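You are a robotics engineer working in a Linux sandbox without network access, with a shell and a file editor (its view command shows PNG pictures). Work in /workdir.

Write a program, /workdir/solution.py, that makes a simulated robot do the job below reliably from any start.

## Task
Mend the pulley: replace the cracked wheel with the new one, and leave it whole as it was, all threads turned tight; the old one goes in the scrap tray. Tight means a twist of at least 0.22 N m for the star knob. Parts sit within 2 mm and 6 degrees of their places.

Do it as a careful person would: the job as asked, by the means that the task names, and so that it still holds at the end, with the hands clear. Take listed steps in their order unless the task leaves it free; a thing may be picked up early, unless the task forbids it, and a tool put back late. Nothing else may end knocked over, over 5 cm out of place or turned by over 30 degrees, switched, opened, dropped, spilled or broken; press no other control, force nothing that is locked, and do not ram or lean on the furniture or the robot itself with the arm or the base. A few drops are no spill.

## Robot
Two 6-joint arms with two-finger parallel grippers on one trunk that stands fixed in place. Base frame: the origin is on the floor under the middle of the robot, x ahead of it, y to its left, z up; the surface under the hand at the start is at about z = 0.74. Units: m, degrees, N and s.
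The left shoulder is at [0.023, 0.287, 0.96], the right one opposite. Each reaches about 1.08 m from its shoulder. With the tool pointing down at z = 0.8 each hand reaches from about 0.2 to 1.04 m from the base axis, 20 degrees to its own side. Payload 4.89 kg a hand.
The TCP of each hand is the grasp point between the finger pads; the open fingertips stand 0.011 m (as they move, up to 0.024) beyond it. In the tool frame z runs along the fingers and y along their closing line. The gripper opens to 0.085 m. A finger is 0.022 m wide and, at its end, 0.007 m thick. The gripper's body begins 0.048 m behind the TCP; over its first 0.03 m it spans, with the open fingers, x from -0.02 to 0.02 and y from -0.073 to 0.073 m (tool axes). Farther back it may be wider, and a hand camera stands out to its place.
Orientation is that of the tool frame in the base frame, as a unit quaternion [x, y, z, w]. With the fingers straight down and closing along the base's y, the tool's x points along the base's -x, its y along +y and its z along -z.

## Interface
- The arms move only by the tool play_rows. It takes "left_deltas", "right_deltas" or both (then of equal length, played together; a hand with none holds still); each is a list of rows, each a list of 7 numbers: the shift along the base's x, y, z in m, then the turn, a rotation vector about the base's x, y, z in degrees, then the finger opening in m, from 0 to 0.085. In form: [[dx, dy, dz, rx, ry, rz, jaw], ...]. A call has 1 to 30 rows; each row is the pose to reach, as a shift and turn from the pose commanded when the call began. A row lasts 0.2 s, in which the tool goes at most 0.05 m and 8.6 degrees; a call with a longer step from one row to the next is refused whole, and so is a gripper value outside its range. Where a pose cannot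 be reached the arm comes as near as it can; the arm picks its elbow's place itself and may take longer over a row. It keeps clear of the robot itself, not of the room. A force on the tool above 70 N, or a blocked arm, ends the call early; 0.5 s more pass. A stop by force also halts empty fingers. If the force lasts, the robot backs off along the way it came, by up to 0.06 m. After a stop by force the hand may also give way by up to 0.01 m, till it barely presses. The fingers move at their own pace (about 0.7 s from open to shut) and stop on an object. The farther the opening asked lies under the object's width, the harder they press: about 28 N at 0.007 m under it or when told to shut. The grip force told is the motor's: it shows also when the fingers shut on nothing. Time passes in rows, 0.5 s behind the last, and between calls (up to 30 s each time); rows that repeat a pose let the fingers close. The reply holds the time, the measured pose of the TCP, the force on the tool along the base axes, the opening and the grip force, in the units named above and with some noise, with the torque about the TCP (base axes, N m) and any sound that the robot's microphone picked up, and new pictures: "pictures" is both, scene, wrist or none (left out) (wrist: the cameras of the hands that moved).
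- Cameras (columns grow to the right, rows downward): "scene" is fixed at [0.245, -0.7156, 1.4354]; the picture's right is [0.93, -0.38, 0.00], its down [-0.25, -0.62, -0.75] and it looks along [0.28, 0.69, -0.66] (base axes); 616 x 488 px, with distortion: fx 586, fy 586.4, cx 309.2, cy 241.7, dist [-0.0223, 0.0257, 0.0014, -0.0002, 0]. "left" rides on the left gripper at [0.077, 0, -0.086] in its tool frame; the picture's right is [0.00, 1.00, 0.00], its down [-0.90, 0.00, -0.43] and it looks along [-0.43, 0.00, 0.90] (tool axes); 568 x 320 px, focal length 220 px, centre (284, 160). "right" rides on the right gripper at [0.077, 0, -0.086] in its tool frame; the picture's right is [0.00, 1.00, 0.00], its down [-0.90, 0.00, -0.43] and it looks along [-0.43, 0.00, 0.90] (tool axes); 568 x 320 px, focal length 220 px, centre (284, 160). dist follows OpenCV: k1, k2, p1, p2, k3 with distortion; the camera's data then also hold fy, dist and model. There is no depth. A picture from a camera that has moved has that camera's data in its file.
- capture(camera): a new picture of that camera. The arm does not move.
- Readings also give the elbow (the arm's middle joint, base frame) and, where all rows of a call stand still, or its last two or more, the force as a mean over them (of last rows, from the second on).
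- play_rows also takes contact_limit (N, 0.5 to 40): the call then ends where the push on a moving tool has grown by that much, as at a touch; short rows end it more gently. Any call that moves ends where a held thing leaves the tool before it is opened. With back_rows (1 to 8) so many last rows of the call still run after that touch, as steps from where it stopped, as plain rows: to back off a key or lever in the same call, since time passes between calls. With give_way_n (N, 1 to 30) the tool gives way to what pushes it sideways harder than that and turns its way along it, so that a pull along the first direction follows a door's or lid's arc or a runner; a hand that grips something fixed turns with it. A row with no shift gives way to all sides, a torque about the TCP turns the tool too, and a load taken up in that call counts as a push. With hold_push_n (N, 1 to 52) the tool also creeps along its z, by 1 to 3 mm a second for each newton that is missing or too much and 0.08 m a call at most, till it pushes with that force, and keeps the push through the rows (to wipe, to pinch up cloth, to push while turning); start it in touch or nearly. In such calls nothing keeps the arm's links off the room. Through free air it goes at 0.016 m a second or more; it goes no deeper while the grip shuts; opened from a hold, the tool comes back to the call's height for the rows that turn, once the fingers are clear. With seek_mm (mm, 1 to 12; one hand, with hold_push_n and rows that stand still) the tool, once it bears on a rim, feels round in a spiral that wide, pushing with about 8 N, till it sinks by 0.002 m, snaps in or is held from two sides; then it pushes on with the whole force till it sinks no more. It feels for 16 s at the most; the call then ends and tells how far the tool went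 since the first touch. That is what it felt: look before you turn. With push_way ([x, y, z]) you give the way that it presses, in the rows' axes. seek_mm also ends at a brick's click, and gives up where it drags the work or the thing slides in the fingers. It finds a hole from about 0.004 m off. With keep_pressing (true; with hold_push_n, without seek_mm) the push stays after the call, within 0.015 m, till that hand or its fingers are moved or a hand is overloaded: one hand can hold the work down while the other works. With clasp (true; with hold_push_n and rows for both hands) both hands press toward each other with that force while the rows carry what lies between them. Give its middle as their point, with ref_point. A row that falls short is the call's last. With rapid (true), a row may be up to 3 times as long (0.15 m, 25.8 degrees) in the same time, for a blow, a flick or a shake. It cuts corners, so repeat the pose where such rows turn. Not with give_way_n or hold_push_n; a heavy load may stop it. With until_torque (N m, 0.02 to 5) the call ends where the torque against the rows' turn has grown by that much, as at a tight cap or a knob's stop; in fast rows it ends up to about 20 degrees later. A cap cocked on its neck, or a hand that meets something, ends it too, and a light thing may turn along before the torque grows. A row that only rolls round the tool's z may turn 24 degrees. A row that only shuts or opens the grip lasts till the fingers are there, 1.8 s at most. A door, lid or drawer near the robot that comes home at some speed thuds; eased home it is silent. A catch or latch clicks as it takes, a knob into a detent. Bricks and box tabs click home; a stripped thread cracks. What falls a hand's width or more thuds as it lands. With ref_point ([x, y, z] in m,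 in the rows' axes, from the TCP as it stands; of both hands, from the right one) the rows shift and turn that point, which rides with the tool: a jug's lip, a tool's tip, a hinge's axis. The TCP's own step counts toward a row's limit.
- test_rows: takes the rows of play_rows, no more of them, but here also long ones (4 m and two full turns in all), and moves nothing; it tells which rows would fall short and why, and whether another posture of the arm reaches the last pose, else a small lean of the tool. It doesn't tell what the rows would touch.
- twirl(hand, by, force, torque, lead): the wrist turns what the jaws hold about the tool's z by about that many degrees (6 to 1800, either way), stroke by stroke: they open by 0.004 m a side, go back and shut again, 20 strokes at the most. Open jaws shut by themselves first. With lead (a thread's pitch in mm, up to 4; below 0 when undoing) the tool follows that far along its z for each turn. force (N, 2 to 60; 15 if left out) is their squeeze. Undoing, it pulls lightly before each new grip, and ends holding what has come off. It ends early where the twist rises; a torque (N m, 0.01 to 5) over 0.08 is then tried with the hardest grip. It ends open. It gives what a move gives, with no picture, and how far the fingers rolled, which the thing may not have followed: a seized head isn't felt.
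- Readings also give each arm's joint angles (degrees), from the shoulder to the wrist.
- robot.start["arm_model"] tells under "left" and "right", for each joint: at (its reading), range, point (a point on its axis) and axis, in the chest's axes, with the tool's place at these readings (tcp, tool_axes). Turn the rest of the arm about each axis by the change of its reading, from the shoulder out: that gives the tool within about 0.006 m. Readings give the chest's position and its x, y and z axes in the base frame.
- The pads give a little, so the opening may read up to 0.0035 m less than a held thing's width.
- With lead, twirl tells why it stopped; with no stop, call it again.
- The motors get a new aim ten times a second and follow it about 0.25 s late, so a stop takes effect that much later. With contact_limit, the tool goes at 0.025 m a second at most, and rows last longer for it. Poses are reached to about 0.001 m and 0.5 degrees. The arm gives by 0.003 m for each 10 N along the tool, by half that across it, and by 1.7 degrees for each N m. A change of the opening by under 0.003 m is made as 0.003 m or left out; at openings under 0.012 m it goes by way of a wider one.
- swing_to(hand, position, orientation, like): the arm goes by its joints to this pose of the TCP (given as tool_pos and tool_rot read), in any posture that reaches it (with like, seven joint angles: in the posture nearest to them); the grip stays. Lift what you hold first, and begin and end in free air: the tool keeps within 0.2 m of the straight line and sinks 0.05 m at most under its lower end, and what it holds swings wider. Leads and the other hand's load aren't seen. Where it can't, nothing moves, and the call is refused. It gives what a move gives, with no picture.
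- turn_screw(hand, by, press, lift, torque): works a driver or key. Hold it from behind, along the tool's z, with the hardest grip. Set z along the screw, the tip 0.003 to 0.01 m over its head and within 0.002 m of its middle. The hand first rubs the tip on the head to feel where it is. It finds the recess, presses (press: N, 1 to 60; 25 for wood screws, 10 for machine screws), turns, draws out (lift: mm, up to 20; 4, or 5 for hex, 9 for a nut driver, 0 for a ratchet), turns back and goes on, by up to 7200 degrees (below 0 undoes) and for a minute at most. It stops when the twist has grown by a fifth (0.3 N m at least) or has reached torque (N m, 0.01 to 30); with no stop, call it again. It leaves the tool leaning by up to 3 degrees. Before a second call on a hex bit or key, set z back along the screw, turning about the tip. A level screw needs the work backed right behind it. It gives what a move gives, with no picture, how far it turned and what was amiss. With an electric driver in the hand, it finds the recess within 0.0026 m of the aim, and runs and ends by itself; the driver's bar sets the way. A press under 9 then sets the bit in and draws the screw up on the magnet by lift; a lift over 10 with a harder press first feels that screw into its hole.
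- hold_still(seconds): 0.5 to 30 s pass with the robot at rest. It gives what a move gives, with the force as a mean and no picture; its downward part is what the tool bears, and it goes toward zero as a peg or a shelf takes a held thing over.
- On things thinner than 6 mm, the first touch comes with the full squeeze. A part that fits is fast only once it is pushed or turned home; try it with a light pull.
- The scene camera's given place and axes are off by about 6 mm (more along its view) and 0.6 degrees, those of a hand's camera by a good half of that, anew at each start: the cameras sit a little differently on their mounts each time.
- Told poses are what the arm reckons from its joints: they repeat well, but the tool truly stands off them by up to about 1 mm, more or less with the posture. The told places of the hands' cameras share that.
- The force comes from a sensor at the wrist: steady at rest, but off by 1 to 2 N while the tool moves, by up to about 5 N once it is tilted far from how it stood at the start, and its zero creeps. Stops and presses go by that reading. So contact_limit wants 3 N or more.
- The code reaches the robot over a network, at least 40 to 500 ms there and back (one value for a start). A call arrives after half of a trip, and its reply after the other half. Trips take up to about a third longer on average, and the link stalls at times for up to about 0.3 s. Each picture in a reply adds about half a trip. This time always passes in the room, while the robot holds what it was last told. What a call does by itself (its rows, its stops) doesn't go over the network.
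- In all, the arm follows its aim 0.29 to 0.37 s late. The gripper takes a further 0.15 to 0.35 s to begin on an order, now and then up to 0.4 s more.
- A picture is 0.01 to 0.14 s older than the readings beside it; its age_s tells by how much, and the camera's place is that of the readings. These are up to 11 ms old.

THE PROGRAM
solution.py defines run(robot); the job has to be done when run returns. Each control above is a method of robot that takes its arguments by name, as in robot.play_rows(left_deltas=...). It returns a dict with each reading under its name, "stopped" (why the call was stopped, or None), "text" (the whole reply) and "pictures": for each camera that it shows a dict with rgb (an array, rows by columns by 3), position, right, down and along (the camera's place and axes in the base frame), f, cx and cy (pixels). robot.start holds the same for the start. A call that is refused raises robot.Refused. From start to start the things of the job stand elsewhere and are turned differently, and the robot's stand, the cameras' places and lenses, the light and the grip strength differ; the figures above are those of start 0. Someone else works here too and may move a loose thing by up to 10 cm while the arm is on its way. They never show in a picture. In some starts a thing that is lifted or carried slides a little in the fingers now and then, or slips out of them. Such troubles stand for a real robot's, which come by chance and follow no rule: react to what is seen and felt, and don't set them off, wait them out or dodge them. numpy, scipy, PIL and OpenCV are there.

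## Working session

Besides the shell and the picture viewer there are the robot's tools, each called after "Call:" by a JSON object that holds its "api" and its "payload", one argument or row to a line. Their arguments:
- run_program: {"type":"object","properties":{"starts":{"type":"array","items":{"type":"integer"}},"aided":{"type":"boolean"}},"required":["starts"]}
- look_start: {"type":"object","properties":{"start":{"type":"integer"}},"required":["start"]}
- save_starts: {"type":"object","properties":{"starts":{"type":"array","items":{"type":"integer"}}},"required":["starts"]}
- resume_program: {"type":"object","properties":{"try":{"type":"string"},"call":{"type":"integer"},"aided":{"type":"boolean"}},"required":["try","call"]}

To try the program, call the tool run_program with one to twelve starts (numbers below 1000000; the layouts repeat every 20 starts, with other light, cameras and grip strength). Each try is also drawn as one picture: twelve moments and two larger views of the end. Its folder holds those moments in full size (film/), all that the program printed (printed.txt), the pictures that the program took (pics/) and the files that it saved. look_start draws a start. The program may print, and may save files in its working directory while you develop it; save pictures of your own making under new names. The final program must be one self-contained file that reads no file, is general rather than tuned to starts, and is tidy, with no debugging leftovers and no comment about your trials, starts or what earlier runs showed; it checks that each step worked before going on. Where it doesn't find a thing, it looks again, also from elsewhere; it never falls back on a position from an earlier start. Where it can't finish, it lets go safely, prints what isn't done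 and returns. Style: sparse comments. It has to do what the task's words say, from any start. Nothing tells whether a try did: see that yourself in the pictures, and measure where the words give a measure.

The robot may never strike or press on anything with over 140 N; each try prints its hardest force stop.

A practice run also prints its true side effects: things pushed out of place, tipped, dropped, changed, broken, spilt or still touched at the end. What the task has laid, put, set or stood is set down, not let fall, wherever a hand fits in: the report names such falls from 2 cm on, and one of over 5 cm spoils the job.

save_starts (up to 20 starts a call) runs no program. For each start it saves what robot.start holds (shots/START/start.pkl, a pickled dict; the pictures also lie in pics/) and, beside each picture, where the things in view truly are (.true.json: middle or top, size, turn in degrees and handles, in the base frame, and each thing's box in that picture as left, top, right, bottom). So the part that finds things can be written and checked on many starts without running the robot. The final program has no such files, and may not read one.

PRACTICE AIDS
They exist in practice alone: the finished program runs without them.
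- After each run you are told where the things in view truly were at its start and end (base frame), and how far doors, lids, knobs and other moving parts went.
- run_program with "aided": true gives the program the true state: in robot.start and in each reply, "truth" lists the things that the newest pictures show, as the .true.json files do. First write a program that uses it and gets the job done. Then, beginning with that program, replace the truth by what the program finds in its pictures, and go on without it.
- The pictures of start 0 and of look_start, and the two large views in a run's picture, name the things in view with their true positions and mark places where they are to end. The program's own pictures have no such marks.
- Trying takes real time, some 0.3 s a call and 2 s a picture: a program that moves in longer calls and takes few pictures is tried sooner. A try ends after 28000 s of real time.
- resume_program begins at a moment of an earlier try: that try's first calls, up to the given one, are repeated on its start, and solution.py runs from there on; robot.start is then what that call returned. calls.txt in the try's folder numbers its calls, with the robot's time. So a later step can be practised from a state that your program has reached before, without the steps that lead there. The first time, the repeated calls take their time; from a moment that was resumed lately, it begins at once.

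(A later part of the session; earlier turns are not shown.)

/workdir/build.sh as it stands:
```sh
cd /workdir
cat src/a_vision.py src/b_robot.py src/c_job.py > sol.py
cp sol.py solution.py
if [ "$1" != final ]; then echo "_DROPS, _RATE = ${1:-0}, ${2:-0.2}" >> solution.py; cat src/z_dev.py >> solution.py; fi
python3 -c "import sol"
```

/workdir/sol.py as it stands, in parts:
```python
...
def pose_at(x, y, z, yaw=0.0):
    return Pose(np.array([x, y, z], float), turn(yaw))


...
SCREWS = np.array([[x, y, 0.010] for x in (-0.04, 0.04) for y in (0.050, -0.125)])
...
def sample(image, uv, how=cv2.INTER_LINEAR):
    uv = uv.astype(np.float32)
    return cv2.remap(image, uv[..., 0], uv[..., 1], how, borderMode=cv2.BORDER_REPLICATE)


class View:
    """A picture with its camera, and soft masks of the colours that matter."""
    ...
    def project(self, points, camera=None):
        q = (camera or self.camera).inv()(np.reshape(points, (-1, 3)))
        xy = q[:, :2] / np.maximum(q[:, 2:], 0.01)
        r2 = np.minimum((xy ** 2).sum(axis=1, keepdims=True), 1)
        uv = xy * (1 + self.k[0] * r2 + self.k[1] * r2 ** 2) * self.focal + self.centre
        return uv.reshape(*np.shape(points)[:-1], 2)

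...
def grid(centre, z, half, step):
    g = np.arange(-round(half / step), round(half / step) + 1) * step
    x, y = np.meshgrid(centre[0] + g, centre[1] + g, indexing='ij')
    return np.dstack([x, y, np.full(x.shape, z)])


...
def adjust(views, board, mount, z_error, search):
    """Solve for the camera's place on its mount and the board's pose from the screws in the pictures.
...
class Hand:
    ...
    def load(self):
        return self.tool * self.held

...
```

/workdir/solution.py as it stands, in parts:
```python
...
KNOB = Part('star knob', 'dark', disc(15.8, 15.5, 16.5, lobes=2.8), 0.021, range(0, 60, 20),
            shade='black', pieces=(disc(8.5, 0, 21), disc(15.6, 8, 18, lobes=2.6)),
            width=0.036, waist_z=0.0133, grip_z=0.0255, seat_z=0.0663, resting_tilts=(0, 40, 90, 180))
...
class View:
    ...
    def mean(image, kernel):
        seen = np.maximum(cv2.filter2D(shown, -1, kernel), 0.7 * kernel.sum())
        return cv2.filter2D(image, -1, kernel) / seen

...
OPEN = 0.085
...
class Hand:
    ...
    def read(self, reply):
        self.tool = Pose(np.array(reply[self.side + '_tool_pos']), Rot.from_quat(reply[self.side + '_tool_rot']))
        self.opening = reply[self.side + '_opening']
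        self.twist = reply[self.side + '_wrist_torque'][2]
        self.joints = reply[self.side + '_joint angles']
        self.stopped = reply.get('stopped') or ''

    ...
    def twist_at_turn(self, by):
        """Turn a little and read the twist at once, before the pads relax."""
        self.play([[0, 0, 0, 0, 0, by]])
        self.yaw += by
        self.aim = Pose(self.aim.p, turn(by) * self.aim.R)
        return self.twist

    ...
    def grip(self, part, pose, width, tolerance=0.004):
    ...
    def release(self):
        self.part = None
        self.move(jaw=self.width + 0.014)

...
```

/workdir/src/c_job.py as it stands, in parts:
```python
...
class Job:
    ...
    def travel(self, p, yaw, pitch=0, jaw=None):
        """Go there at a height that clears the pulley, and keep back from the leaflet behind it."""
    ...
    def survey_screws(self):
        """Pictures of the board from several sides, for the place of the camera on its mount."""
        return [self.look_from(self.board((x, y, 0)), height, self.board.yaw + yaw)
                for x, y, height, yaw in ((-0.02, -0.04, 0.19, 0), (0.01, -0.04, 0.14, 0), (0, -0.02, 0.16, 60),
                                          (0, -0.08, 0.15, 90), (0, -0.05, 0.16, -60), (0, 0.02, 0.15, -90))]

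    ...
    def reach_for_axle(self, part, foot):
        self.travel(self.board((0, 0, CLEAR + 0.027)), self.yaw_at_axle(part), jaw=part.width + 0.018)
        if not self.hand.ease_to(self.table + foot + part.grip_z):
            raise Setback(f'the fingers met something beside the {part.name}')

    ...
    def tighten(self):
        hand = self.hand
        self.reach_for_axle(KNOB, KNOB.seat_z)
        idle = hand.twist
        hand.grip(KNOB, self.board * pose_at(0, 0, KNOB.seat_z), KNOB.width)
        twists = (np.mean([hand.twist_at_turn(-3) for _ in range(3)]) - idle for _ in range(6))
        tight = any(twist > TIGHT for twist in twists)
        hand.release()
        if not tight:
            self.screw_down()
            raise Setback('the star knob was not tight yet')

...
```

```bash
cd /workdir; python3 - <<'E'
p='src/c_job.py'; s=open(p).read()
a="twists = (np.mean([hand.twist_at_turn(-3) for _ in range(3)]) - idle for _ in range(6))"
assert a in s
s=s.replace(a,"twists = (np.mean([hand.twist_at_turn(-3) for _ in range(7)]) - idle for _ in range(4))")
open(p,'w').write(s)
E
sh build.sh final; cp solution.py final_v2.py; diff final_v1.py final_v2.py
```

```text
1087c1087
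<         twists = (np.mean([hand.twist_at_turn(-3) for _ in range(3)]) - idle for _ in range(6))
---
>         twists = (np.mean([hand.twist_at_turn(-3) for _ in range(7)]) - idle for _ in range(4))
```

Call:
{"api": "run_program", "payload": {
  "starts": [5000,5001,5002,5003,5004,5005,5006,5007,5008,5009]
}}

```text
start 5000: the program ran to its end; ended at 717 s after 196 calls; force stops 0; side effects: none; picture: runs/033_start5000/film.png
truly, at the start (base frame, m): new wheel middle [0.515, 0.157, 0.748], turned 61.0 degrees; pulley cover middle [0.636, -0.011, 0.798], turned -90.0 degrees; star knob middle [0.636, 0.01, 0.817], turned -90.0 degrees; cracked wheel middle [0.636, 0.01, 0.774], turned -90.0 degrees; scrap top [0.556, -0.292, 0.744], turned -69.0 degrees; scrap tray middle [0.556, -0.292, 0.755], turned -69.0 degrees; leaflet middle [0.837, 0.041, 0.873], turned -92.0 degrees
truly, at the end (base frame, m): new wheel middle [0.636, 0.01, 0.774], turned 151.0 degrees; pulley cover middle [0.636, -0.011, 0.798], turned -90.0 degrees; star knob middle [0.636, 0.01, 0.817], turned -121.0 degrees; cracked wheel middle [0.557, -0.292, 0.752], turned -159.0 degrees; scrap top [0.556, -0.292, 0.744], turned -69.0 degrees
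The pulley is mended and the cracked wheel is in the scrap tray.

start 5001: the program ran to its end; ended at 728 s after 198 calls; force stops 0; side effects: none; picture: runs/033_start5001/film.png
truly, at the start (base frame, m): new wheel middle [0.743, 0.231, 0.748], turned -33.0 degrees; pulley cover middle [0.636, -0.01, 0.798], turned -90.0 degrees; star knob middle [0.636, 0.01, 0.817], turned -90.0 degrees; cracked wheel middle [0.636, 0.01, 0.774], turned -90.0 degrees; scrap top [0.605, -0.282, 0.744], turned -104.0 degrees; scrap tray middle [0.605, -0.282, 0.755], turned -104.0 degrees; leaflet middle [0.88, -0.121, 0.873], turned -97.0 degrees
truly, at the end (base frame, m): new wheel middle [0.636, 0.01, 0.774], turned 57.0 degrees; pulley cover middle [0.636, -0.01, 0.798], turned -90.0 degrees; star knob middle [0.636, 0.01, 0.817], turned -123.0 degrees; cracked wheel middle [0.605, -0.283, 0.752], turned 166.0 degrees; scrap top [0.605, -0.282, 0.744], turned -104.0 degrees
The pulley is mended and the cracked wheel is in the scrap tray.

start 5002: the program ran to its end; ended at 851 s after 258 calls; force stops 0; side effects: none; picture: runs/033_start5002/film.png
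truly, at the start (base frame, m): new wheel middle [0.737, 0.168, 0.748], turned -62.0 degrees; pulley cover middle [0.736, -0.061, 0.798], turned -90.0 degrees; star knob middle [0.736, -0.04, 0.817], turned -90.0 degrees; cracked wheel middle [0.736, -0.04, 0.774], turned -90.0 degrees; scrap top [0.823, -0.327, 0.744], turned -90.0 degrees; scrap tray middle [0.823, -0.327, 0.755], turned -90.0 degrees
truly, at the end (base frame, m): new wheel middle [0.736, -0.04, 0.774], turned 28.0 degrees; pulley cover middle [0.736, -0.06, 0.798], turned -90.0 degrees; star knob middle [0.736, -0.04, 0.817], turned -123.0 degrees; cracked wheel middle [0.824, -0.326, 0.752], turned 180.0 degrees; scrap top [0.823, -0.327, 0.744], turned -90.0 degrees
Trying again: the cover slipped out of the fingers
The pulley is mended and the cracked wheel is in the scrap tray.

start 5003: the program ran to its end; ended at 814 s after 222 calls; force stops 0; side effects: none; picture: runs/033_start5003/film.png
truly, at the start (base frame, m): new wheel middle [0.749, 0.369, 0.748], turned -141.0 degrees; pulley cover middle [0.786, 0.089, 0.798], turned -90.0 degrees; star knob middle [0.786, 0.11, 0.817], turned -90.0 degrees; cracked wheel middle [0.786, 0.11, 0.774], turned -90.0 degrees; scrap top [0.754, -0.118, 0.744], turned -97.0 degrees; scrap tray middle [0.754, -0.118, 0.755], turned -97.0 degrees
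truly, at the end (base frame, m): new wheel middle [0.786, 0.11, 0.774], turned -51.0 degrees; pulley cover middle [0.786, 0.089, 0.798], turned -90.0 degrees; star knob middle [0.786, 0.11, 0.817], turned -119.0 degrees; cracked wheel middle [0.754, -0.118, 0.752], turned 174.0 degrees; scrap top [0.754, -0.118, 0.744], turned -97.0 degrees
Trying again: the cover slid in the fingers
The pulley is mended and the cracked wheel is in the scrap tray.

start 5004: the program ran to its end; ended at 763 s after 196 calls; force stops 0; side effects: none; picture: runs/033_start5004/film.png
truly, at the start (base frame, m): new wheel middle [0.57, 0.244, 0.748], turned 86.0 degrees; pulley cover middle [0.636, 0.039, 0.798], turned -90.0 degrees; star knob middle [0.636, 0.06, 0.817], turned -90.0 degrees; cracked wheel middle [0.636, 0.06, 0.774], turned -90.0 degrees; scrap top [0.552, -0.232, 0.744], turned -64.0 degrees; scrap tray middle [0.552, -0.232, 0.755], turned -64.0 degrees; leaflet middle [0.875, 0.111, 0.873], turned -78.0 degrees
truly, at the end (base frame, m): new wheel middle [0.636, 0.06, 0.774], turned 175.0 degrees; pulley cover middle [0.636, 0.04, 0.798], turned -90.0 degrees; star knob middle [0.636, 0.06, 0.817], turned -123.0 degrees; cracked wheel middle [0.551, -0.232, 0.752], turned -153.0 degrees; scrap top [0.552, -0.232, 0.744], turned -64.0 degrees
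The pulley is mended and the cracked wheel is in the scrap tray.

start 5005: the program ran to its end; ended at 804 s after 245 calls; force stops 0; side effects: none; picture: runs/033_start5005/film.png
truly, at the start (base frame, m): new wheel middle [0.844, 0.174, 0.748], turned 17.0 degrees; pulley cover middle [0.786, 0.039, 0.798], turned -90.0 degrees; star knob middle [0.786, 0.06, 0.817], turned -90.0 degrees; cracked wheel middle [0.786, 0.06, 0.774], turned -90.0 degrees; scrap top [0.88, -0.219, 0.744], turned -110.0 degrees; scrap tray middle [0.88, -0.219, 0.755], turned -110.0 degrees
truly, at the end (base frame, m): new wheel middle [0.786, 0.059, 0.774], turned 107.0 degrees; pulley cover middle [0.786, 0.039, 0.798], turned -90.0 degrees; star knob middle [0.786, 0.06, 0.817], turned -122.0 degrees; cracked wheel middle [0.881, -0.22, 0.752], turned 161.0 degrees; scrap top [0.88, -0.219, 0.744], turned -110.0 degrees
The pulley is mended and the cracked wheel is in the scrap tray.

start 5006: the program ran to its end; ended at 814 s after 240 calls; force stops 0; side effects: none; picture: runs/033_start5006/film.png
truly, at the start (base frame, m): new wheel middle [0.637, 0.357, 0.748], turned 135.0 degrees; pulley cover middle [0.786, 0.139, 0.798], turned -90.0 degrees; star knob middle [0.786, 0.16, 0.817], turned -90.0 degrees; cracked wheel middle [0.786, 0.16, 0.774], turned -90.0 degrees; scrap top [0.79, -0.119, 0.744], turned -74.0 degrees; scrap tray middle [0.79, -0.119, 0.755], turned -74.0 degrees
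truly, at the end (base frame, m): new wheel middle [0.787, 0.16, 0.774], turned -135.0 degrees; pulley cover middle [0.786, 0.14, 0.798], turned -90.0 degrees; star knob middle [0.786, 0.16, 0.817], turned -122.0 degrees; cracked wheel middle [0.791, -0.117, 0.752], turned -163.0 degrees; scrap top [0.79, -0.119, 0.744], turned -74.0 degrees
The pulley is mended and the cracked wheel is in the scrap tray.

start 5007: the program ran to its end; ended at 745 s after 197 calls; force stops 0; side effects: none; picture: runs/033_start5007/film.png
truly, at the start (base frame, m): new wheel middle [0.614, 0.194, 0.748], turned -78.0 degrees; pulley cover middle [0.686, 0.04, 0.798], turned -90.0 degrees; star knob middle [0.686, 0.06, 0.817], turned -90.0 degrees; cracked wheel middle [0.686, 0.06, 0.774], turned -90.0 degrees; scrap top [0.622, -0.164, 0.744], turned -92.0 degrees; scrap tray middle [0.622, -0.164, 0.755], turned -92.0 degrees
truly, at the end (base frame, m): new wheel middle [0.686, 0.06, 0.774], turned 12.0 degrees; pulley cover middle [0.686, 0.04, 0.798], turned -90.0 degrees; star knob middle [0.686, 0.06, 0.817], turned -121.0 degrees; cracked wheel middle [0.623, -0.164, 0.752], turned 178.0 degrees; scrap top [0.622, -0.164, 0.744], turned -92.0 degrees
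The pulley is mended and the cracked wheel is in the scrap tray.

start 5008: the program ran to its end; ended at 876 s after 277 calls; force stops 0; side effects: none; picture: runs/033_start5008/film.png
truly, at the start (base frame, m): new wheel middle [0.782, 0.216, 0.748], turned 16.0 degrees; pulley cover middle [0.786, 0.04, 0.798], turned -90.0 degrees; star knob middle [0.786, 0.06, 0.817], turned -90.0 degrees; cracked wheel middle [0.786, 0.06, 0.774], turned -90.0 degrees; scrap top [0.808, -0.247, 0.744], turned -112.0 degrees; scrap tray middle [0.808, -0.247, 0.755], turned -112.0 degrees
truly, at the end (base frame, m): new wheel middle [0.786, 0.06, 0.774], turned 106.0 degrees; pulley cover middle [0.786, 0.039, 0.798], turned -90.0 degrees; star knob middle [0.786, 0.06, 0.817], turned -119.0 degrees; cracked wheel middle [0.808, -0.249, 0.752], turned 152.0 degrees; scrap top [0.808, -0.247, 0.744], turned -112.0 degrees
Trying again: the cracked wheel slipped out of the fingers
The pulley is mended and the cracked wheel is in the scrap tray.

start 5009: the program ran to its end; ended at 763 s after 199 calls; force stops 0; side effects: none; picture: runs/033_start5009/film.png
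truly, at the start (base frame, m): new wheel middle [0.716, 0.03, 0.748], turned -153.0 degrees; pulley cover middle [0.636, 0.039, 0.798], turned -90.0 degrees; star knob middle [0.636, 0.06, 0.817], turned -90.0 degrees; cracked wheel middle [0.636, 0.06, 0.774], turned -90.0 degrees; scrap top [0.527, -0.223, 0.744], turned -76.0 degrees; scrap tray middle [0.527, -0.223, 0.755], turned -76.0 degrees; leaflet middle [0.906, -0.024, 0.873], turned -78.0 degrees
truly, at the end (base frame, m): new wheel middle [0.636, 0.06, 0.774], turned -63.0 degrees; pulley cover middle [0.636, 0.04, 0.798], turned -90.0 degrees; star knob middle [0.636, 0.06, 0.817], turned -123.0 degrees; cracked wheel middle [0.527, -0.223, 0.752], turned -159.0 degrees; scrap top [0.527, -0.223, 0.744], turned -76.0 degrees
The pulley is mended and the cracked wheel is in the scrap tray.
```

Call:
{"api": "run_program", "payload": {
  "starts": [7010,7011,7012,7013,7014,7015,7016,7017,7018,7019]
}}

```text
start 7010: the program ran to its end; ended at 932 s after 278 calls; force stops 0; side effects: none; picture: runs/034_start7010/film.png
truly, at the start (base frame, m): new wheel middle [0.737, 0.163, 0.748], turned -108.0 degrees; pulley cover middle [0.736, -0.011, 0.798], turned -90.0 degrees; star knob middle [0.736, 0.01, 0.817], turned -90.0 degrees; cracked wheel middle [0.736, 0.01, 0.774], turned -90.0 degrees; scrap top [0.715, -0.31, 0.744], turned -113.0 degrees; scrap tray middle [0.715, -0.31, 0.755], turned -113.0 degrees
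truly, at the end (base frame, m): new wheel middle [0.736, 0.01, 0.774], turned -3.0 degrees; pulley cover middle [0.736, -0.011, 0.798], turned -90.0 degrees; star knob middle [0.736, 0.01, 0.817], turned -105.0 degrees; cracked wheel middle [0.716, -0.312, 0.752], turned 158.0 degrees; scrap top [0.715, -0.31, 0.744], turned -113.0 degrees
Trying again: the cover slipped out of the fingers
The pulley is mended and the cracked wheel is in the scrap tray.

start 7011: the program ran to its end; ended at 711 s after 192 calls; force stops 0; side effects: none; picture: runs/034_start7011/film.png
truly, at the start (base frame, m): new wheel middle [0.733, 0.366, 0.748], turned 111.0 degrees; pulley cover middle [0.736, 0.089, 0.798], turned -90.0 degrees; star knob middle [0.736, 0.11, 0.817], turned -90.0 degrees; cracked wheel middle [0.736, 0.11, 0.774], turned -90.0 degrees; scrap top [0.737, -0.173, 0.744], turned -82.0 degrees; scrap tray middle [0.737, -0.173, 0.755], turned -82.0 degrees
truly, at the end (base frame, m): new wheel middle [0.736, 0.11, 0.774], turned -159.0 degrees; pulley cover middle [0.736, 0.089, 0.798], turned -90.0 degrees; star knob middle [0.736, 0.11, 0.817], turned -121.0 degrees; cracked wheel middle [0.737, -0.174, 0.752], turned -172.0 degrees; scrap top [0.737, -0.173, 0.744], turned -82.0 degrees
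The pulley is mended and the cracked wheel is in the scrap tray.

start 7012: the program ran to its end; ended at 806 s after 221 calls; force stops 0; side effects: none; picture: runs/034_start7012/film.png
truly, at the start (base frame, m): new wheel middle [0.721, 0.093, 0.748], turned -165.0 degrees; pulley cover middle [0.636, 0.089, 0.798], turned -90.0 degrees; star knob middle [0.636, 0.11, 0.817], turned -90.0 degrees; cracked wheel middle [0.636, 0.11, 0.774], turned -90.0 degrees; scrap top [0.705, -0.131, 0.744], turned -55.0 degrees; leaflet middle [0.943, 0.167, 0.873], turned -86.0 degrees; scrap tray middle [0.705, -0.131, 0.755], turned -55.0 degrees
truly, at the end (base frame, m): new wheel middle [0.636, 0.11, 0.774], turned -76.0 degrees; pulley cover middle [0.636, 0.09, 0.798], turned -90.0 degrees; star knob middle [0.636, 0.11, 0.817], turned -122.0 degrees; cracked wheel middle [0.704, -0.13, 0.752], turned -146.0 degrees; scrap top [0.705, -0.131, 0.744], turned -55.0 degrees
Trying again: the cover slid in the fingers
The pulley is mended and the cracked wheel is in the scrap tray.

start 7013: the program ran to its end; ended at 812 s after 238 calls; force stops 0; side effects: none; picture: runs/034_start7013/film.png
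truly, at the start (base frame, m): new wheel middle [0.731, 0.177, 0.748], turned 137.0 degrees; pulley cover middle [0.736, -0.011, 0.798], turned -90.0 degrees; star knob middle [0.736, 0.01, 0.817], turned -90.0 degrees; cracked wheel middle [0.736, 0.01, 0.774], turned -90.0 degrees; scrap top [0.694, -0.275, 0.744], turned -112.0 degrees; scrap tray middle [0.694, -0.275, 0.755], turned -112.0 degrees
truly, at the end (base frame, m): new wheel middle [0.736, 0.01, 0.774], turned -128.0 degrees; pulley cover middle [0.736, -0.011, 0.798], turned -90.0 degrees; star knob middle [0.736, 0.01, 0.817], turned -120.0 degrees; cracked wheel middle [0.695, -0.276, 0.752], turned 159.0 degrees; scrap top [0.694, -0.275, 0.744], turned -112.0 degrees
The pulley is mended and the cracked wheel is in the scrap tray.

start 7014: the program ran to its end; ended at 864 s after 241 calls; force stops 0; side effects: none; picture: runs/034_start7014/film.png
truly, at the start (base frame, m): new wheel middle [0.678, 0.338, 0.748], turned -140.0 degrees; pulley cover middle [0.786, 0.089, 0.798], turned -90.0 degrees; star knob middle [0.786, 0.11, 0.817], turned -90.0 degrees; cracked wheel middle [0.786, 0.11, 0.774], turned -90.0 degrees; scrap top [0.732, -0.196, 0.744], turned -67.0 degrees; scrap tray middle [0.732, -0.196, 0.755], turned -67.0 degrees
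truly, at the end (base frame, m): new wheel middle [0.786, 0.11, 0.774], turned -51.0 degrees; pulley cover middle [0.786, 0.089, 0.798], turned -90.0 degrees; star knob middle [0.786, 0.11, 0.817], turned -118.0 degrees; cracked wheel middle [0.733, -0.197, 0.752], turned -157.0 degrees; scrap top [0.732, -0.196, 0.744], turned -67.0 degrees
The pulley is mended and the cracked wheel is in the scrap tray.

start 7015: the program ran to its end; ended at 742 s after 209 calls; force stops 0; side effects: none; picture: runs/034_start7015/film.png
truly, at the start (base frame, m): new wheel middle [0.833, 0.269, 0.748], turned -74.0 degrees; pulley cover middle [0.786, 0.139, 0.798], turned -90.0 degrees; star knob middle [0.786, 0.16, 0.817], turned -90.0 degrees; cracked wheel middle [0.786, 0.16, 0.774], turned -90.0 degrees; scrap top [0.745, -0.088, 0.744], turned -103.0 degrees; scrap tray middle [0.745, -0.088, 0.755], turned -103.0 degrees
truly, at the end (base frame, m): new wheel middle [0.786, 0.159, 0.774], turned -13.0 degrees; pulley cover middle [0.786, 0.139, 0.798], turned -90.0 degrees; star knob middle [0.786, 0.16, 0.817], turned -131.0 degrees; cracked wheel middle [0.746, -0.088, 0.752], turned 168.0 degrees; scrap top [0.745, -0.088, 0.744], turned -103.0 degrees
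The pulley is mended and the cracked wheel is in the scrap tray.

start 7016: the program ran to its end; ended at 757 s after 208 calls; force stops 0; side effects: none; picture: runs/034_start7016/film.png
truly, at the start (base frame, m): new wheel middle [0.795, 0.345, 0.748], turned -98.0 degrees; pulley cover middle [0.736, 0.089, 0.798], turned -90.0 degrees; star knob middle [0.736, 0.11, 0.817], turned -90.0 degrees; cracked wheel middle [0.736, 0.11, 0.774], turned -90.0 degrees; scrap top [0.703, -0.157, 0.744], turned -107.0 degrees; scrap tray middle [0.703, -0.157, 0.755], turned -107.0 degrees
truly, at the end (base frame, m): new wheel middle [0.736, 0.11, 0.774], turned -9.0 degrees; pulley cover middle [0.736, 0.09, 0.798], turned -90.0 degrees; star knob middle [0.736, 0.11, 0.817], turned -124.0 degrees; cracked wheel middle [0.704, -0.158, 0.752], turned 163.0 degrees; scrap top [0.703, -0.157, 0.744], turned -107.0 degrees
Trying again: the cover slipped out of the fingers
The pulley is mended and the cracked wheel is in the scrap tray.

start 7017: the program ran to its end; ended at 789 s after 236 calls; force stops 0; side effects: none; picture: runs/034_start7017/film.png
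truly, at the start (base frame, m): new wheel middle [0.672, 0.188, 0.748], turned 70.0 degrees; pulley cover middle [0.686, 0.039, 0.798], turned -90.0 degrees; star knob middle [0.686, 0.06, 0.817], turned -90.0 degrees; cracked wheel middle [0.686, 0.06, 0.774], turned -90.0 degrees; scrap top [0.705, -0.226, 0.744], turned -69.0 degrees; scrap tray middle [0.705, -0.226, 0.755], turned -69.0 degrees
truly, at the end (base frame, m): new wheel middle [0.686, 0.06, 0.774], turned 165.0 degrees; pulley cover middle [0.686, 0.039, 0.798], turned -90.0 degrees; star knob middle [0.686, 0.06, 0.817], turned -121.0 degrees; cracked wheel middle [0.706, -0.226, 0.752], turned -171.0 degrees; scrap top [0.705, -0.226, 0.744], turned -69.0 degrees
The pulley is mended and the cracked wheel is in the scrap tray.

start 7018: the program ran to its end; ended at 1070 s after 362 calls; force stops 0; side effects: none; picture: runs/034_start7018/film.png
truly, at the start (base frame, m): new wheel middle [0.804, 0.105, 0.748], turned 67.0 degrees; pulley cover middle [0.786, -0.061, 0.798], turned -90.0 degrees; star knob middle [0.786, -0.04, 0.817], turned -90.0 degrees; cracked wheel middle [0.786, -0.04, 0.774], turned -90.0 degrees; scrap top [0.669, -0.299, 0.744], turned -92.0 degrees; scrap tray middle [0.669, -0.299, 0.755], turned -92.0 degrees
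truly, at the end (base frame, m): new wheel middle [0.786, -0.04, 0.774], turned 156.0 degrees; pulley cover middle [0.786, -0.061, 0.798], turned -90.0 degrees; star knob middle [0.786, -0.04, 0.817], turned -122.0 degrees; cracked wheel middle [0.67, -0.299, 0.752], turned 178.0 degrees; scrap top [0.669, -0.299, 0.744], turned -92.0 degrees
Trying again: the right camera did not make out the screws of the board
Trying again: the right camera did not make out the screws of the board
Trying again: the right camera did not make out the screws of the board
Trying again: the right camera did not make out the screws of the board
Trying again: the right camera did not make out the screws of the board
The pulley is mended and the cracked wheel is in the scrap tray.

start 7019: the program ran to its end; ended at 918 s after 239 calls; force stops 0; side effects: none; picture: runs/034_start7019/film.png
truly, at the start (base frame, m): new wheel middle [0.563, 0.205, 0.748], turned 136.0 degrees; pulley cover middle [0.636, -0.061, 0.798], turned -90.0 degrees; star knob middle [0.636, -0.04, 0.817], turned -90.0 degrees; cracked wheel middle [0.636, -0.04, 0.774], turned -90.0 degrees; scrap top [0.564, -0.328, 0.744], turned -108.0 degrees; scrap tray middle [0.564, -0.328, 0.755], turned -108.0 degrees; leaflet middle [0.93, -0.039, 0.873], turned -71.0 degrees
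truly, at the end (base frame, m): new wheel middle [0.636, -0.04, 0.774], turned -134.0 degrees; pulley cover middle [0.636, -0.061, 0.798], turned -90.0 degrees; star knob middle [0.636, -0.04, 0.817], turned -120.0 degrees; cracked wheel middle [0.565, -0.328, 0.752], turned 162.0 degrees; scrap top [0.564, -0.328, 0.744], turned -108.0 degrees
The pulley is mended and the cracked wheel is in the scrap tray.
```

```bash
cd /workdir; ls runs/034_start7018/pics | grep png | tr '\n' ' '; echo; f=$(ls runs/034_start7018/pics/*right.json | sed -n 2p); cat $f | head -c 700; echo; cat mont.py | head -20; tail -25 runs/034_start7010/calls.txt | tr '\n' ';'
```

```text
000_left.png 000_right.png 000_scene.png 006_left.png 010_left.png 012_left.png 014_left.png 017_left.png 020_left.png 022_left.png 031_left.png 057_left.png 077_left.png 092_left.png 094_left.png 102_left.png 105_left.png 123_right.png 125_right.png 127_right.png 129_right.png 131_right.png 133_right.png 137_right.png 151_right.png 153_right.png 155_right.png 157_right.png 160_right.png 162_right.png 165_right.png 177_right.png 179_right.png 181_right.png 183_right.png 185_right.png 188_right.png 191_right.png 204_right.png 206_right.png 208_right.png 210_right.png 212_right.png 214_right.png 217_right.png 229_right.png 231_right.png 234_right.png 237_right.png 239_right.png 241_right.png 244_right.png 258_right.png 260_right.png 262_right.png 264_right.png 266_right.png 268_right.png 271_right.png 275_right.png 278_right.png 286_right.png 293_right.png 299_left.png 302_left.png 305_left.png 312_left.png 322_left.png 325_left.png 332_left.png 342_left.png 345_left.png 352_left.png 360_left.png 363_left.png 367_left.png 
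{"position": [0.6897, -0.08, 1.0166], "right": [-0.0027, 1.0, -0.0006], "down": [0.9025, 0.0027, 0.4308], "along": [0.4308, 0.0006, -0.9025], "f": 219.8, "cx": 284.0, "cy": 160.0, "age_s": 0.092}
import sys,cv2,numpy as np
def mont(files,out,cols=3,scale=1.0,crop=None):
    ims=[]
    for f in files:
        im=cv2.imread(f) if isinstance(f,str) else f
        if crop: im=im[crop[1]:crop[3],crop[0]:crop[2]]
        im=cv2.resize(im,None,fx=scale,fy=scale,interpolation=cv2.INTER_CUBIC)
        if isinstance(f,str): cv2.putText(im,f.split('/')[-1][:-4],(4,14),0,0.5,(0,255,255),1)
        ims.append(im)
    h=max(i.shape[0] for i in ims); w=max(i.shape[1] for i in ims)
    ims=[cv2.copyMakeBorder(i,0,h-i.shape[0],0,w-i.shape[1],0) for i in ims]
    while len(ims)%cols: ims.append(ims[0]*0)
    cv2.imwrite(out,np.vstack([np.hstack(ims[j:j+cols]) for j in range(0,len(ims),cols)]))
if __name__=='__main__':
    crop=None if sys.argv[3]=='-' else [int(x) for x in sys.argv[3].split(',')]
    mont(sys.argv[4:],'v/m.png',int(sys.argv[1]),float(sys.argv[2]),crop)
254 716.6 s play_rows;255 718.5 s play_rows;256 720.8 s play_rows;257 723.1 s play_rows;258 792.4 s twirl;259 860.2 s twirl;260 896.3 s twirl;261 897.6 s play_rows;262 901.7 s play_rows;263 903.5 s play_rows;264 904.8 s play_rows;265 908.3 s play_rows;266 910.8 s play_rows;267 912.5 s play_rows;268 913.7 s play_rows;269 914.8 s play_rows;270 915.9 s play_rows;271 917.0 s play_rows;272 918.1 s play_rows;273 920.1 s play_rows;274 921.3 s play_rows;275 923.9 s play_rows;276 925.2 s play_rows;277 927.3 s play_rows;278 931.4 s play_rows;
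```

```bash
cd /workdir; P=runs/034_start7018/pics; python3 mont.py 3 0.8 - $P/123_right.png $P/125_right.png $P/127_right.png $P/129_right.png $P/131_right.png $P/133_right.png $P/137_right.png $P/010_left.png $P/012_left.png; sed -n 115,152p runs/034_start7018/calls.txt | tr '\n' ';'
```

```text
115 424.6 s play_rows;116 428.0 s play_rows;117 428.2 s capture;118 430.3 s play_rows;119 433.3 s play_rows;120 437.5 s play_rows;121 438.8 s play_rows;122 440.0 s play_rows;123 442.2 s play_rows;124 446.6 s play_rows;125 448.0 s play_rows;126 450.2 s play_rows;127 454.4 s play_rows;128 458.1 s play_rows;129 460.1 s play_rows;130 460.3 s capture;131 461.9 s play_rows;132 462.1 s capture;133 464.9 s play_rows;134 465.1 s capture;135 467.1 s play_rows;136 467.3 s capture;137 472.2 s play_rows;138 472.4 s capture;139 474.4 s play_rows;140 474.6 s capture;141 476.7 s play_rows;142 480.1 s play_rows;143 480.3 s capture;144 482.3 s play_rows;145 485.4 s play_rows;146 489.6 s play_rows;147 491.8 s play_rows;148 496.1 s play_rows;149 497.6 s play_rows;150 499.8 s play_rows;151 504.0 s play_rows;152 507.6 s play_rows;
```

View /workdir/v/m.png

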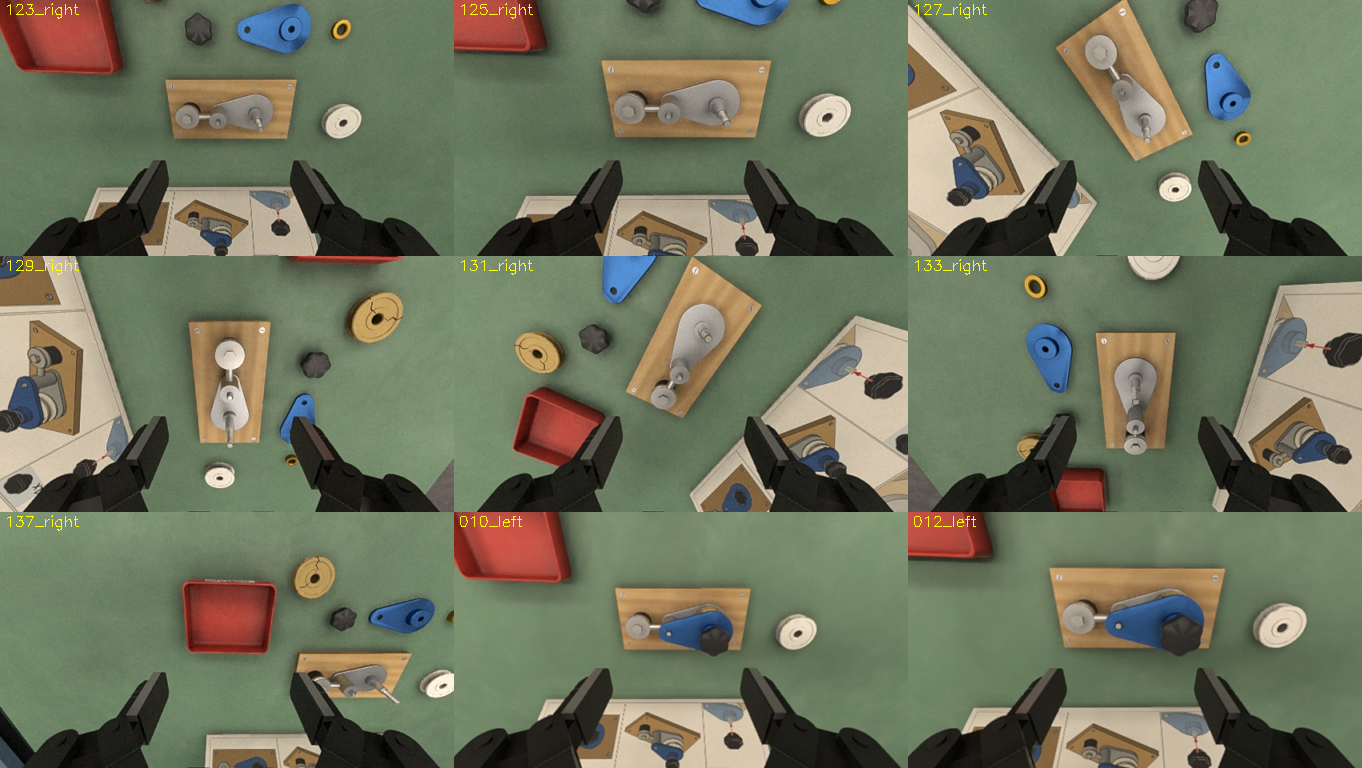

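```bash
cd /workdir; cat > t9.py <<'E'
import sol,json,cv2,numpy as np,glob,sys
from sol import *
def view(f):
    d=json.load(open(f[:-4]+'.json')); d['rgb']=cv2.imread(f)[...,::-1]; return View(d)
def scores(view,place,search,blur):
    step,n=0.0003,23
    places=grid(place,place[2],search+n*step,step); uv=view.project(places)
    rgb=sample(view.rgb,uv,cv2.INTER_CUBIC)+5
    g=(rgb[...,2]-rgb[...,0])/(rgb[...,2]+rgb[...,0])
    if blur: g=cv2.GaussianBlur(g,(0,0),blur)
    radius=np.linalg.norm(grid((0,0),0,n*step,step),axis=2)
    head=1/(1+np.exp((radius-0.0038)/0.0005))
    m=cv2.matchTemplate(g,head.astype(np.float32),cv2.TM_CCOEFF_NORMED)
    return m.max()
if __name__=='__main__':
    P='runs/034_start7018/pics/'
    board=pose_at(0.786,-0.04,0.74)
    for names in (['123','125','127','129','131','133'],['010','012','014','017','020','022']):
        V=[view(glob.glob(P+n+'*.png')[0]) for n in names]
        for blur in (0,2,3,4):
            print(blur,np.round([scores(v,board(s),0.008,blur) for v in V for s in SCREWS],2).tolist())
        mount=np.zeros(6)
        for search in (0.018,0.008,0.002):
            b,mount,a=adjust(V,board,mount,0.00005,search); print(search,a,mount.round(4),b.p.round(4))
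E
python3 t9.py
```

```text
0 [0.9800000190734863, 0.9800000190734863, 0.9399999976158142, 0.9700000286102295, 0.9900000095367432, 0.9900000095367432, 0.9800000190734863, 0.9800000190734863, 0.9800000190734863, 0.9900000095367432, 0.9800000190734863, 0.9800000190734863, 0.9700000286102295, 0.9800000190734863, 0.9700000286102295, 0.9800000190734863, 0.9900000095367432, 0.9700000286102295, 0.9900000095367432, 0.9700000286102295, 0.9900000095367432, 0.9300000071525574, 0.9900000095367432, 0.9399999976158142]
2 [0.9800000190734863, 0.9800000190734863, 0.9399999976158142, 0.9700000286102295, 0.9900000095367432, 0.9800000190734863, 0.9800000190734863, 0.9800000190734863, 0.9800000190734863, 0.9900000095367432, 0.9800000190734863, 0.9800000190734863, 0.9700000286102295, 0.9800000190734863, 0.9700000286102295, 0.9800000190734863, 0.9900000095367432, 0.9700000286102295, 0.9900000095367432, 0.9700000286102295, 0.9900000095367432, 0.9300000071525574, 0.9900000095367432, 0.9399999976158142]
3 [0.9800000190734863, 0.9700000286102295, 0.9399999976158142, 0.9700000286102295, 0.9800000190734863, 0.9800000190734863, 0.9800000190734863, 0.9700000286102295, 0.9800000190734863, 0.9900000095367432, 0.9700000286102295, 0.9800000190734863, 0.9700000286102295, 0.9800000190734863, 0.9599999785423279, 0.9800000190734863, 0.9900000095367432, 0.9599999785423279, 0.9800000190734863, 0.9700000286102295, 0.9800000190734863, 0.9300000071525574, 0.9900000095367432, 0.9399999976158142]
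4 [0.9700000286102295, 0.9700000286102295, 0.9399999976158142, 0.9700000286102295, 0.9800000190734863, 0.9700000286102295, 0.9700000286102295, 0.9700000286102295, 0.9700000286102295, 0.9800000190734863, 0.9700000286102295, 0.9700000286102295, 0.9599999785423279, 0.9700000286102295, 0.9599999785423279, 0.9700000286102295, 0.9800000190734863, 0.9599999785423279, 0.9800000190734863, 0.9599999785423279, 0.9800000190734863, 0.9200000166893005, 0.9800000190734863, 0.9399999976158142]
0.018 24 [-0.0008 -0.0029  0.0014 -0.0044 -0.0018 -0.0001] [ 0.7857 -0.0388  0.74  ]
0.008 24 [-0.0008 -0.0029  0.0014 -0.0044 -0.0018 -0.0001] [ 0.7857 -0.0388  0.74  ]
0.002 24 [-0.0008 -0.0029  0.0014 -0.0044 -0.0018 -0.0001] [ 0.7857 -0.0388  0.74  ]
0 [0.9800000190734863, 0.9700000286102295, 0.9599999785423279, 0.9700000286102295, 0.9900000095367432, 0.9900000095367432, 0.5799999833106995, 0.9700000286102295, 0.9800000190734863, 0.9599999785423279, 0.38999998569488525, 0.9700000286102295, 0.9399999976158142, 0.9800000190734863, 0.49000000953674316, 0.9800000190734863, 0.9900000095367432, 0.9700000286102295, 0.9900000095367432, 0.9700000286102295, 0.9800000190734863, 0.9300000071525574, 0.9900000095367432, 0.949999988079071]
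2 [0.9800000190734863, 0.9700000286102295, 0.9599999785423279, 0.9700000286102295, 0.9900000095367432, 0.9800000190734863, 0.5600000023841858, 0.9700000286102295, 0.9800000190734863, 0.9599999785423279, 0.3799999952316284, 0.9700000286102295, 0.9399999976158142, 0.9800000190734863, 0.49000000953674316, 0.9800000190734863, 0.9900000095367432, 0.9599999785423279, 0.9900000095367432, 0.9700000286102295, 0.9800000190734863, 0.9300000071525574, 0.9900000095367432, 0.9399999976158142]
3 [0.9700000286102295, 0.9700000286102295, 0.9599999785423279, 0.9700000286102295, 0.9800000190734863, 0.9800000190734863, 0.5400000214576721, 0.9700000286102295, 0.9700000286102295, 0.9599999785423279, 0.3700000047683716, 0.9700000286102295, 0.9300000071525574, 0.9800000190734863, 0.49000000953674316, 0.9800000190734863, 0.9900000095367432, 0.9599999785423279, 0.9800000190734863, 0.9599999785423279, 0.9800000190734863, 0.9300000071525574, 0.9800000190734863, 0.9399999976158142]
4 [0.9700000286102295, 0.9599999785423279, 0.949999988079071, 0.9599999785423279, 0.9800000190734863, 0.9700000286102295, 0.5099999904632568, 0.9700000286102295, 0.9700000286102295, 0.949999988079071, 0.3499999940395355, 0.9599999785423279, 0.9200000166893005, 0.9700000286102295, 0.49000000953674316, 0.9700000286102295, 0.9800000190734863, 0.9599999785423279, 0.9800000190734863, 0.9599999785423279, 0.9700000286102295, 0.9200000166893005, 0.9800000190734863, 0.9300000071525574]
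0.018 19 [ 0.0035  0.0007  0.0083 -0.005  -0.0005  0.0042] [ 0.7866 -0.0409  0.74  ]
0.008 19 [ 0.0035  0.0007  0.0083 -0.005  -0.0005  0.0044] [ 0.7866 -0.0409  0.74  ]
0.002 19 [ 0.0035  0.0007  0.0083 -0.005  -0.0005  0.0044] [ 0.7866 -0.0409  0.74  ]
```

```bash
cd /workdir; cat > t10.py <<'E'
from t9 import *
P='runs/034_start7018/pics/'
get=lambda names:[view(glob.glob(P+n+'*.png')[0]) for n in names.split()]
L=get('010 012 014 017 020 022'); left,m=pose_at(0.786,-0.04,0.74),np.zeros(6)
for s in (0.018,0.008,0.002): left,m,a=adjust(L,left,m,0.00005,s)
print('left',left.p.round(4),round(left.yaw,2))
for names in ('123 125 127 129 131 133','151 153 155 157 160 162','177 179 181 183 185 188','204 206 208 210 212 214','258 260 262 264 266 268'):
    V=get(names); out=[]
    for carry in (False,True):
        board,mount,A=left,np.zeros(6),[]
        for s in (0.018,0.008,0.002):
            b,mount,a=adjust(V,board,mount,0.00005,s); A.append(a)
            if carry: board=b
        out.append(A)
    print(out,b.p.round(4))
E
python3 t10.py; grep -n "def use" -A13 src/c_job.py
```

```text
left [ 0.7866 -0.0409  0.74  ] -0.1
[[24, 24, 4], [24, 24, 24]] [ 0.7857 -0.0388  0.74  ]
[[24, 24, 3], [24, 24, 24]] [ 0.7857 -0.0388  0.74  ]
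[[24, 24, 9], [24, 24, 24]] [ 0.7857 -0.0388  0.74  ]
[[23, 23, 3], [23, 23, 23]] [ 0.7858 -0.0388  0.74  ]
[[24, 24, 11], [24, 24, 24]] [ 0.7858 -0.039   0.74  ]
70:    def use(self, hand):
71-        if hand is not self.hand:
72-            self.stand_aside()
73-            self.hand = hand
74-        if not hand.mount.any():
75-            views, mount = self.survey_screws(), hand.mount
76-            for search in (0.018, 0.008, 0.002):
77-                _, mount, agreed = adjust(views, self.board, mount, 0.00005, search)
78-            if agreed < LEAST_SIGHTINGS:
79-                raise Setback(f'the {hand.side} camera did not make out the screws of the board')
80-            hand.mount = mount
81-
82-    def hand_for(self, p):
83-        over = self.on_table(p, CLEAR + 0.035)
```

```bash
cd /workdir; python3 - <<'E'
p='src/c_job.py'; s=open(p).read()
a="""            views, mount = self.survey_screws(), hand.mount
            for search in (0.018, 0.008, 0.002):
                _, mount, agreed = adjust(views, self.board, mount, 0.00005, search)
"""
assert a in s
s=s.replace(a,"""            views, board, mount = self.survey_screws(), self.board, hand.mount
            for search in (0.018, 0.008, 0.002):
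                board, mount, agreed = adjust(views, board, mount, 0.00005, search)
""")
open(p,'w').write(s)
E
sh build.sh final; cp solution.py final_v3.py; cat > undo.py <<'E'


def run(robot):
    job = Job(robot)
    hand = job.hand
    job.travel(np.array([0.68, 0.08, 1.0]), 0, jaw=OPEN)
    knob = [t for t in robot.capture(camera='left')['truth'] if 'knob' in t['name']][0]
    job.board = pose_at(*knob['centre'][:2], 0.74)
    job.reach_for_axle(KNOB, KNOB.seat_z)
    idle = hand.twist
    hand.grip(KNOB, job.board * pose_at(0, 0, KNOB.seat_z), KNOB.width)
    print('knob yaw', knob['yaw'])
    for _ in range(8):
        twists = [round(hand.twist_at_turn(3) - idle, 2) for _ in range(3)]
        print(twists, round(np.mean(twists), 2), [t['yaw'] for t in robot.capture(camera='left')['truth'] if 'knob' in t['name']])
    hand.release()
E
cat undo.py >> solution.py
```

```text
(no output)
```

Call:
{"api": "resume_program", "payload": {
  "try": "034_start7010",
  "call": 278,
  "aided": true
}}

```text
start 7010: the program ran to its end; ended at 979 s after 41 calls; force stops 0; side effects: none; picture: runs/035_start7010/film.png
truly, at the start (base frame, m): new wheel middle [0.737, 0.163, 0.748], turned -108.0 degrees; pulley cover middle [0.736, -0.011, 0.798], turned -90.0 degrees; star knob middle [0.736, 0.01, 0.817], turned -90.0 degrees; cracked wheel middle [0.736, 0.01, 0.774], turned -90.0 degrees; scrap top [0.715, -0.31, 0.744], turned -113.0 degrees; scrap tray middle [0.715, -0.31, 0.755], turned -113.0 degrees
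truly, at the end (base frame, m): new wheel middle [0.736, 0.01, 0.774], turned -3.0 degrees; pulley cover middle [0.736, -0.011, 0.799], turned -90.0 degrees; star knob middle [0.736, 0.01, 0.817], turned -34.0 degrees; cracked wheel middle [0.716, -0.312, 0.752], turned 158.0 degrees; scrap top [0.715, -0.31, 0.744], turned -113.0 degrees; leaflet middle [1.033, -0.04, 0.873], turned -88.0 degrees; scrap tray middle [0.715, -0.31, 0.755], turned -113.0 degrees
knob yaw -105.0
[-0.45, -0.38, -0.42] -0.42 [-98.0]
[-0.25, -0.27, -0.2] -0.24 [-89.0]
[-0.15, -0.11, -0.09] -0.12 [-80.0]
[-0.09, -0.08, -0.08] -0.08 [-71.0]
[-0.05, -0.04, -0.03] -0.04 [-61.0]
[-0.05, -0.04, -0.03] -0.04 [-52.0]
[-0.05, -0.04, -0.03] -0.04 [-43.0]
[-0.03, -0.03, -0.04] -0.03 [-34.0]
```

```bash
cd /workdir; cp final_v3.py solution.py; diff final_v2.py solution.py; grep -c truth solution.py
```

```text
686c686
<             views, mount = self.survey_screws(), hand.mount
---
>             views, board, mount = self.survey_screws(), self.board, hand.mount
688c688
<                 _, mount, agreed = adjust(views, self.board, mount, 0.00005, search)
---
>                 board, mount, agreed = adjust(views, board, mount, 0.00005, search)
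0
```

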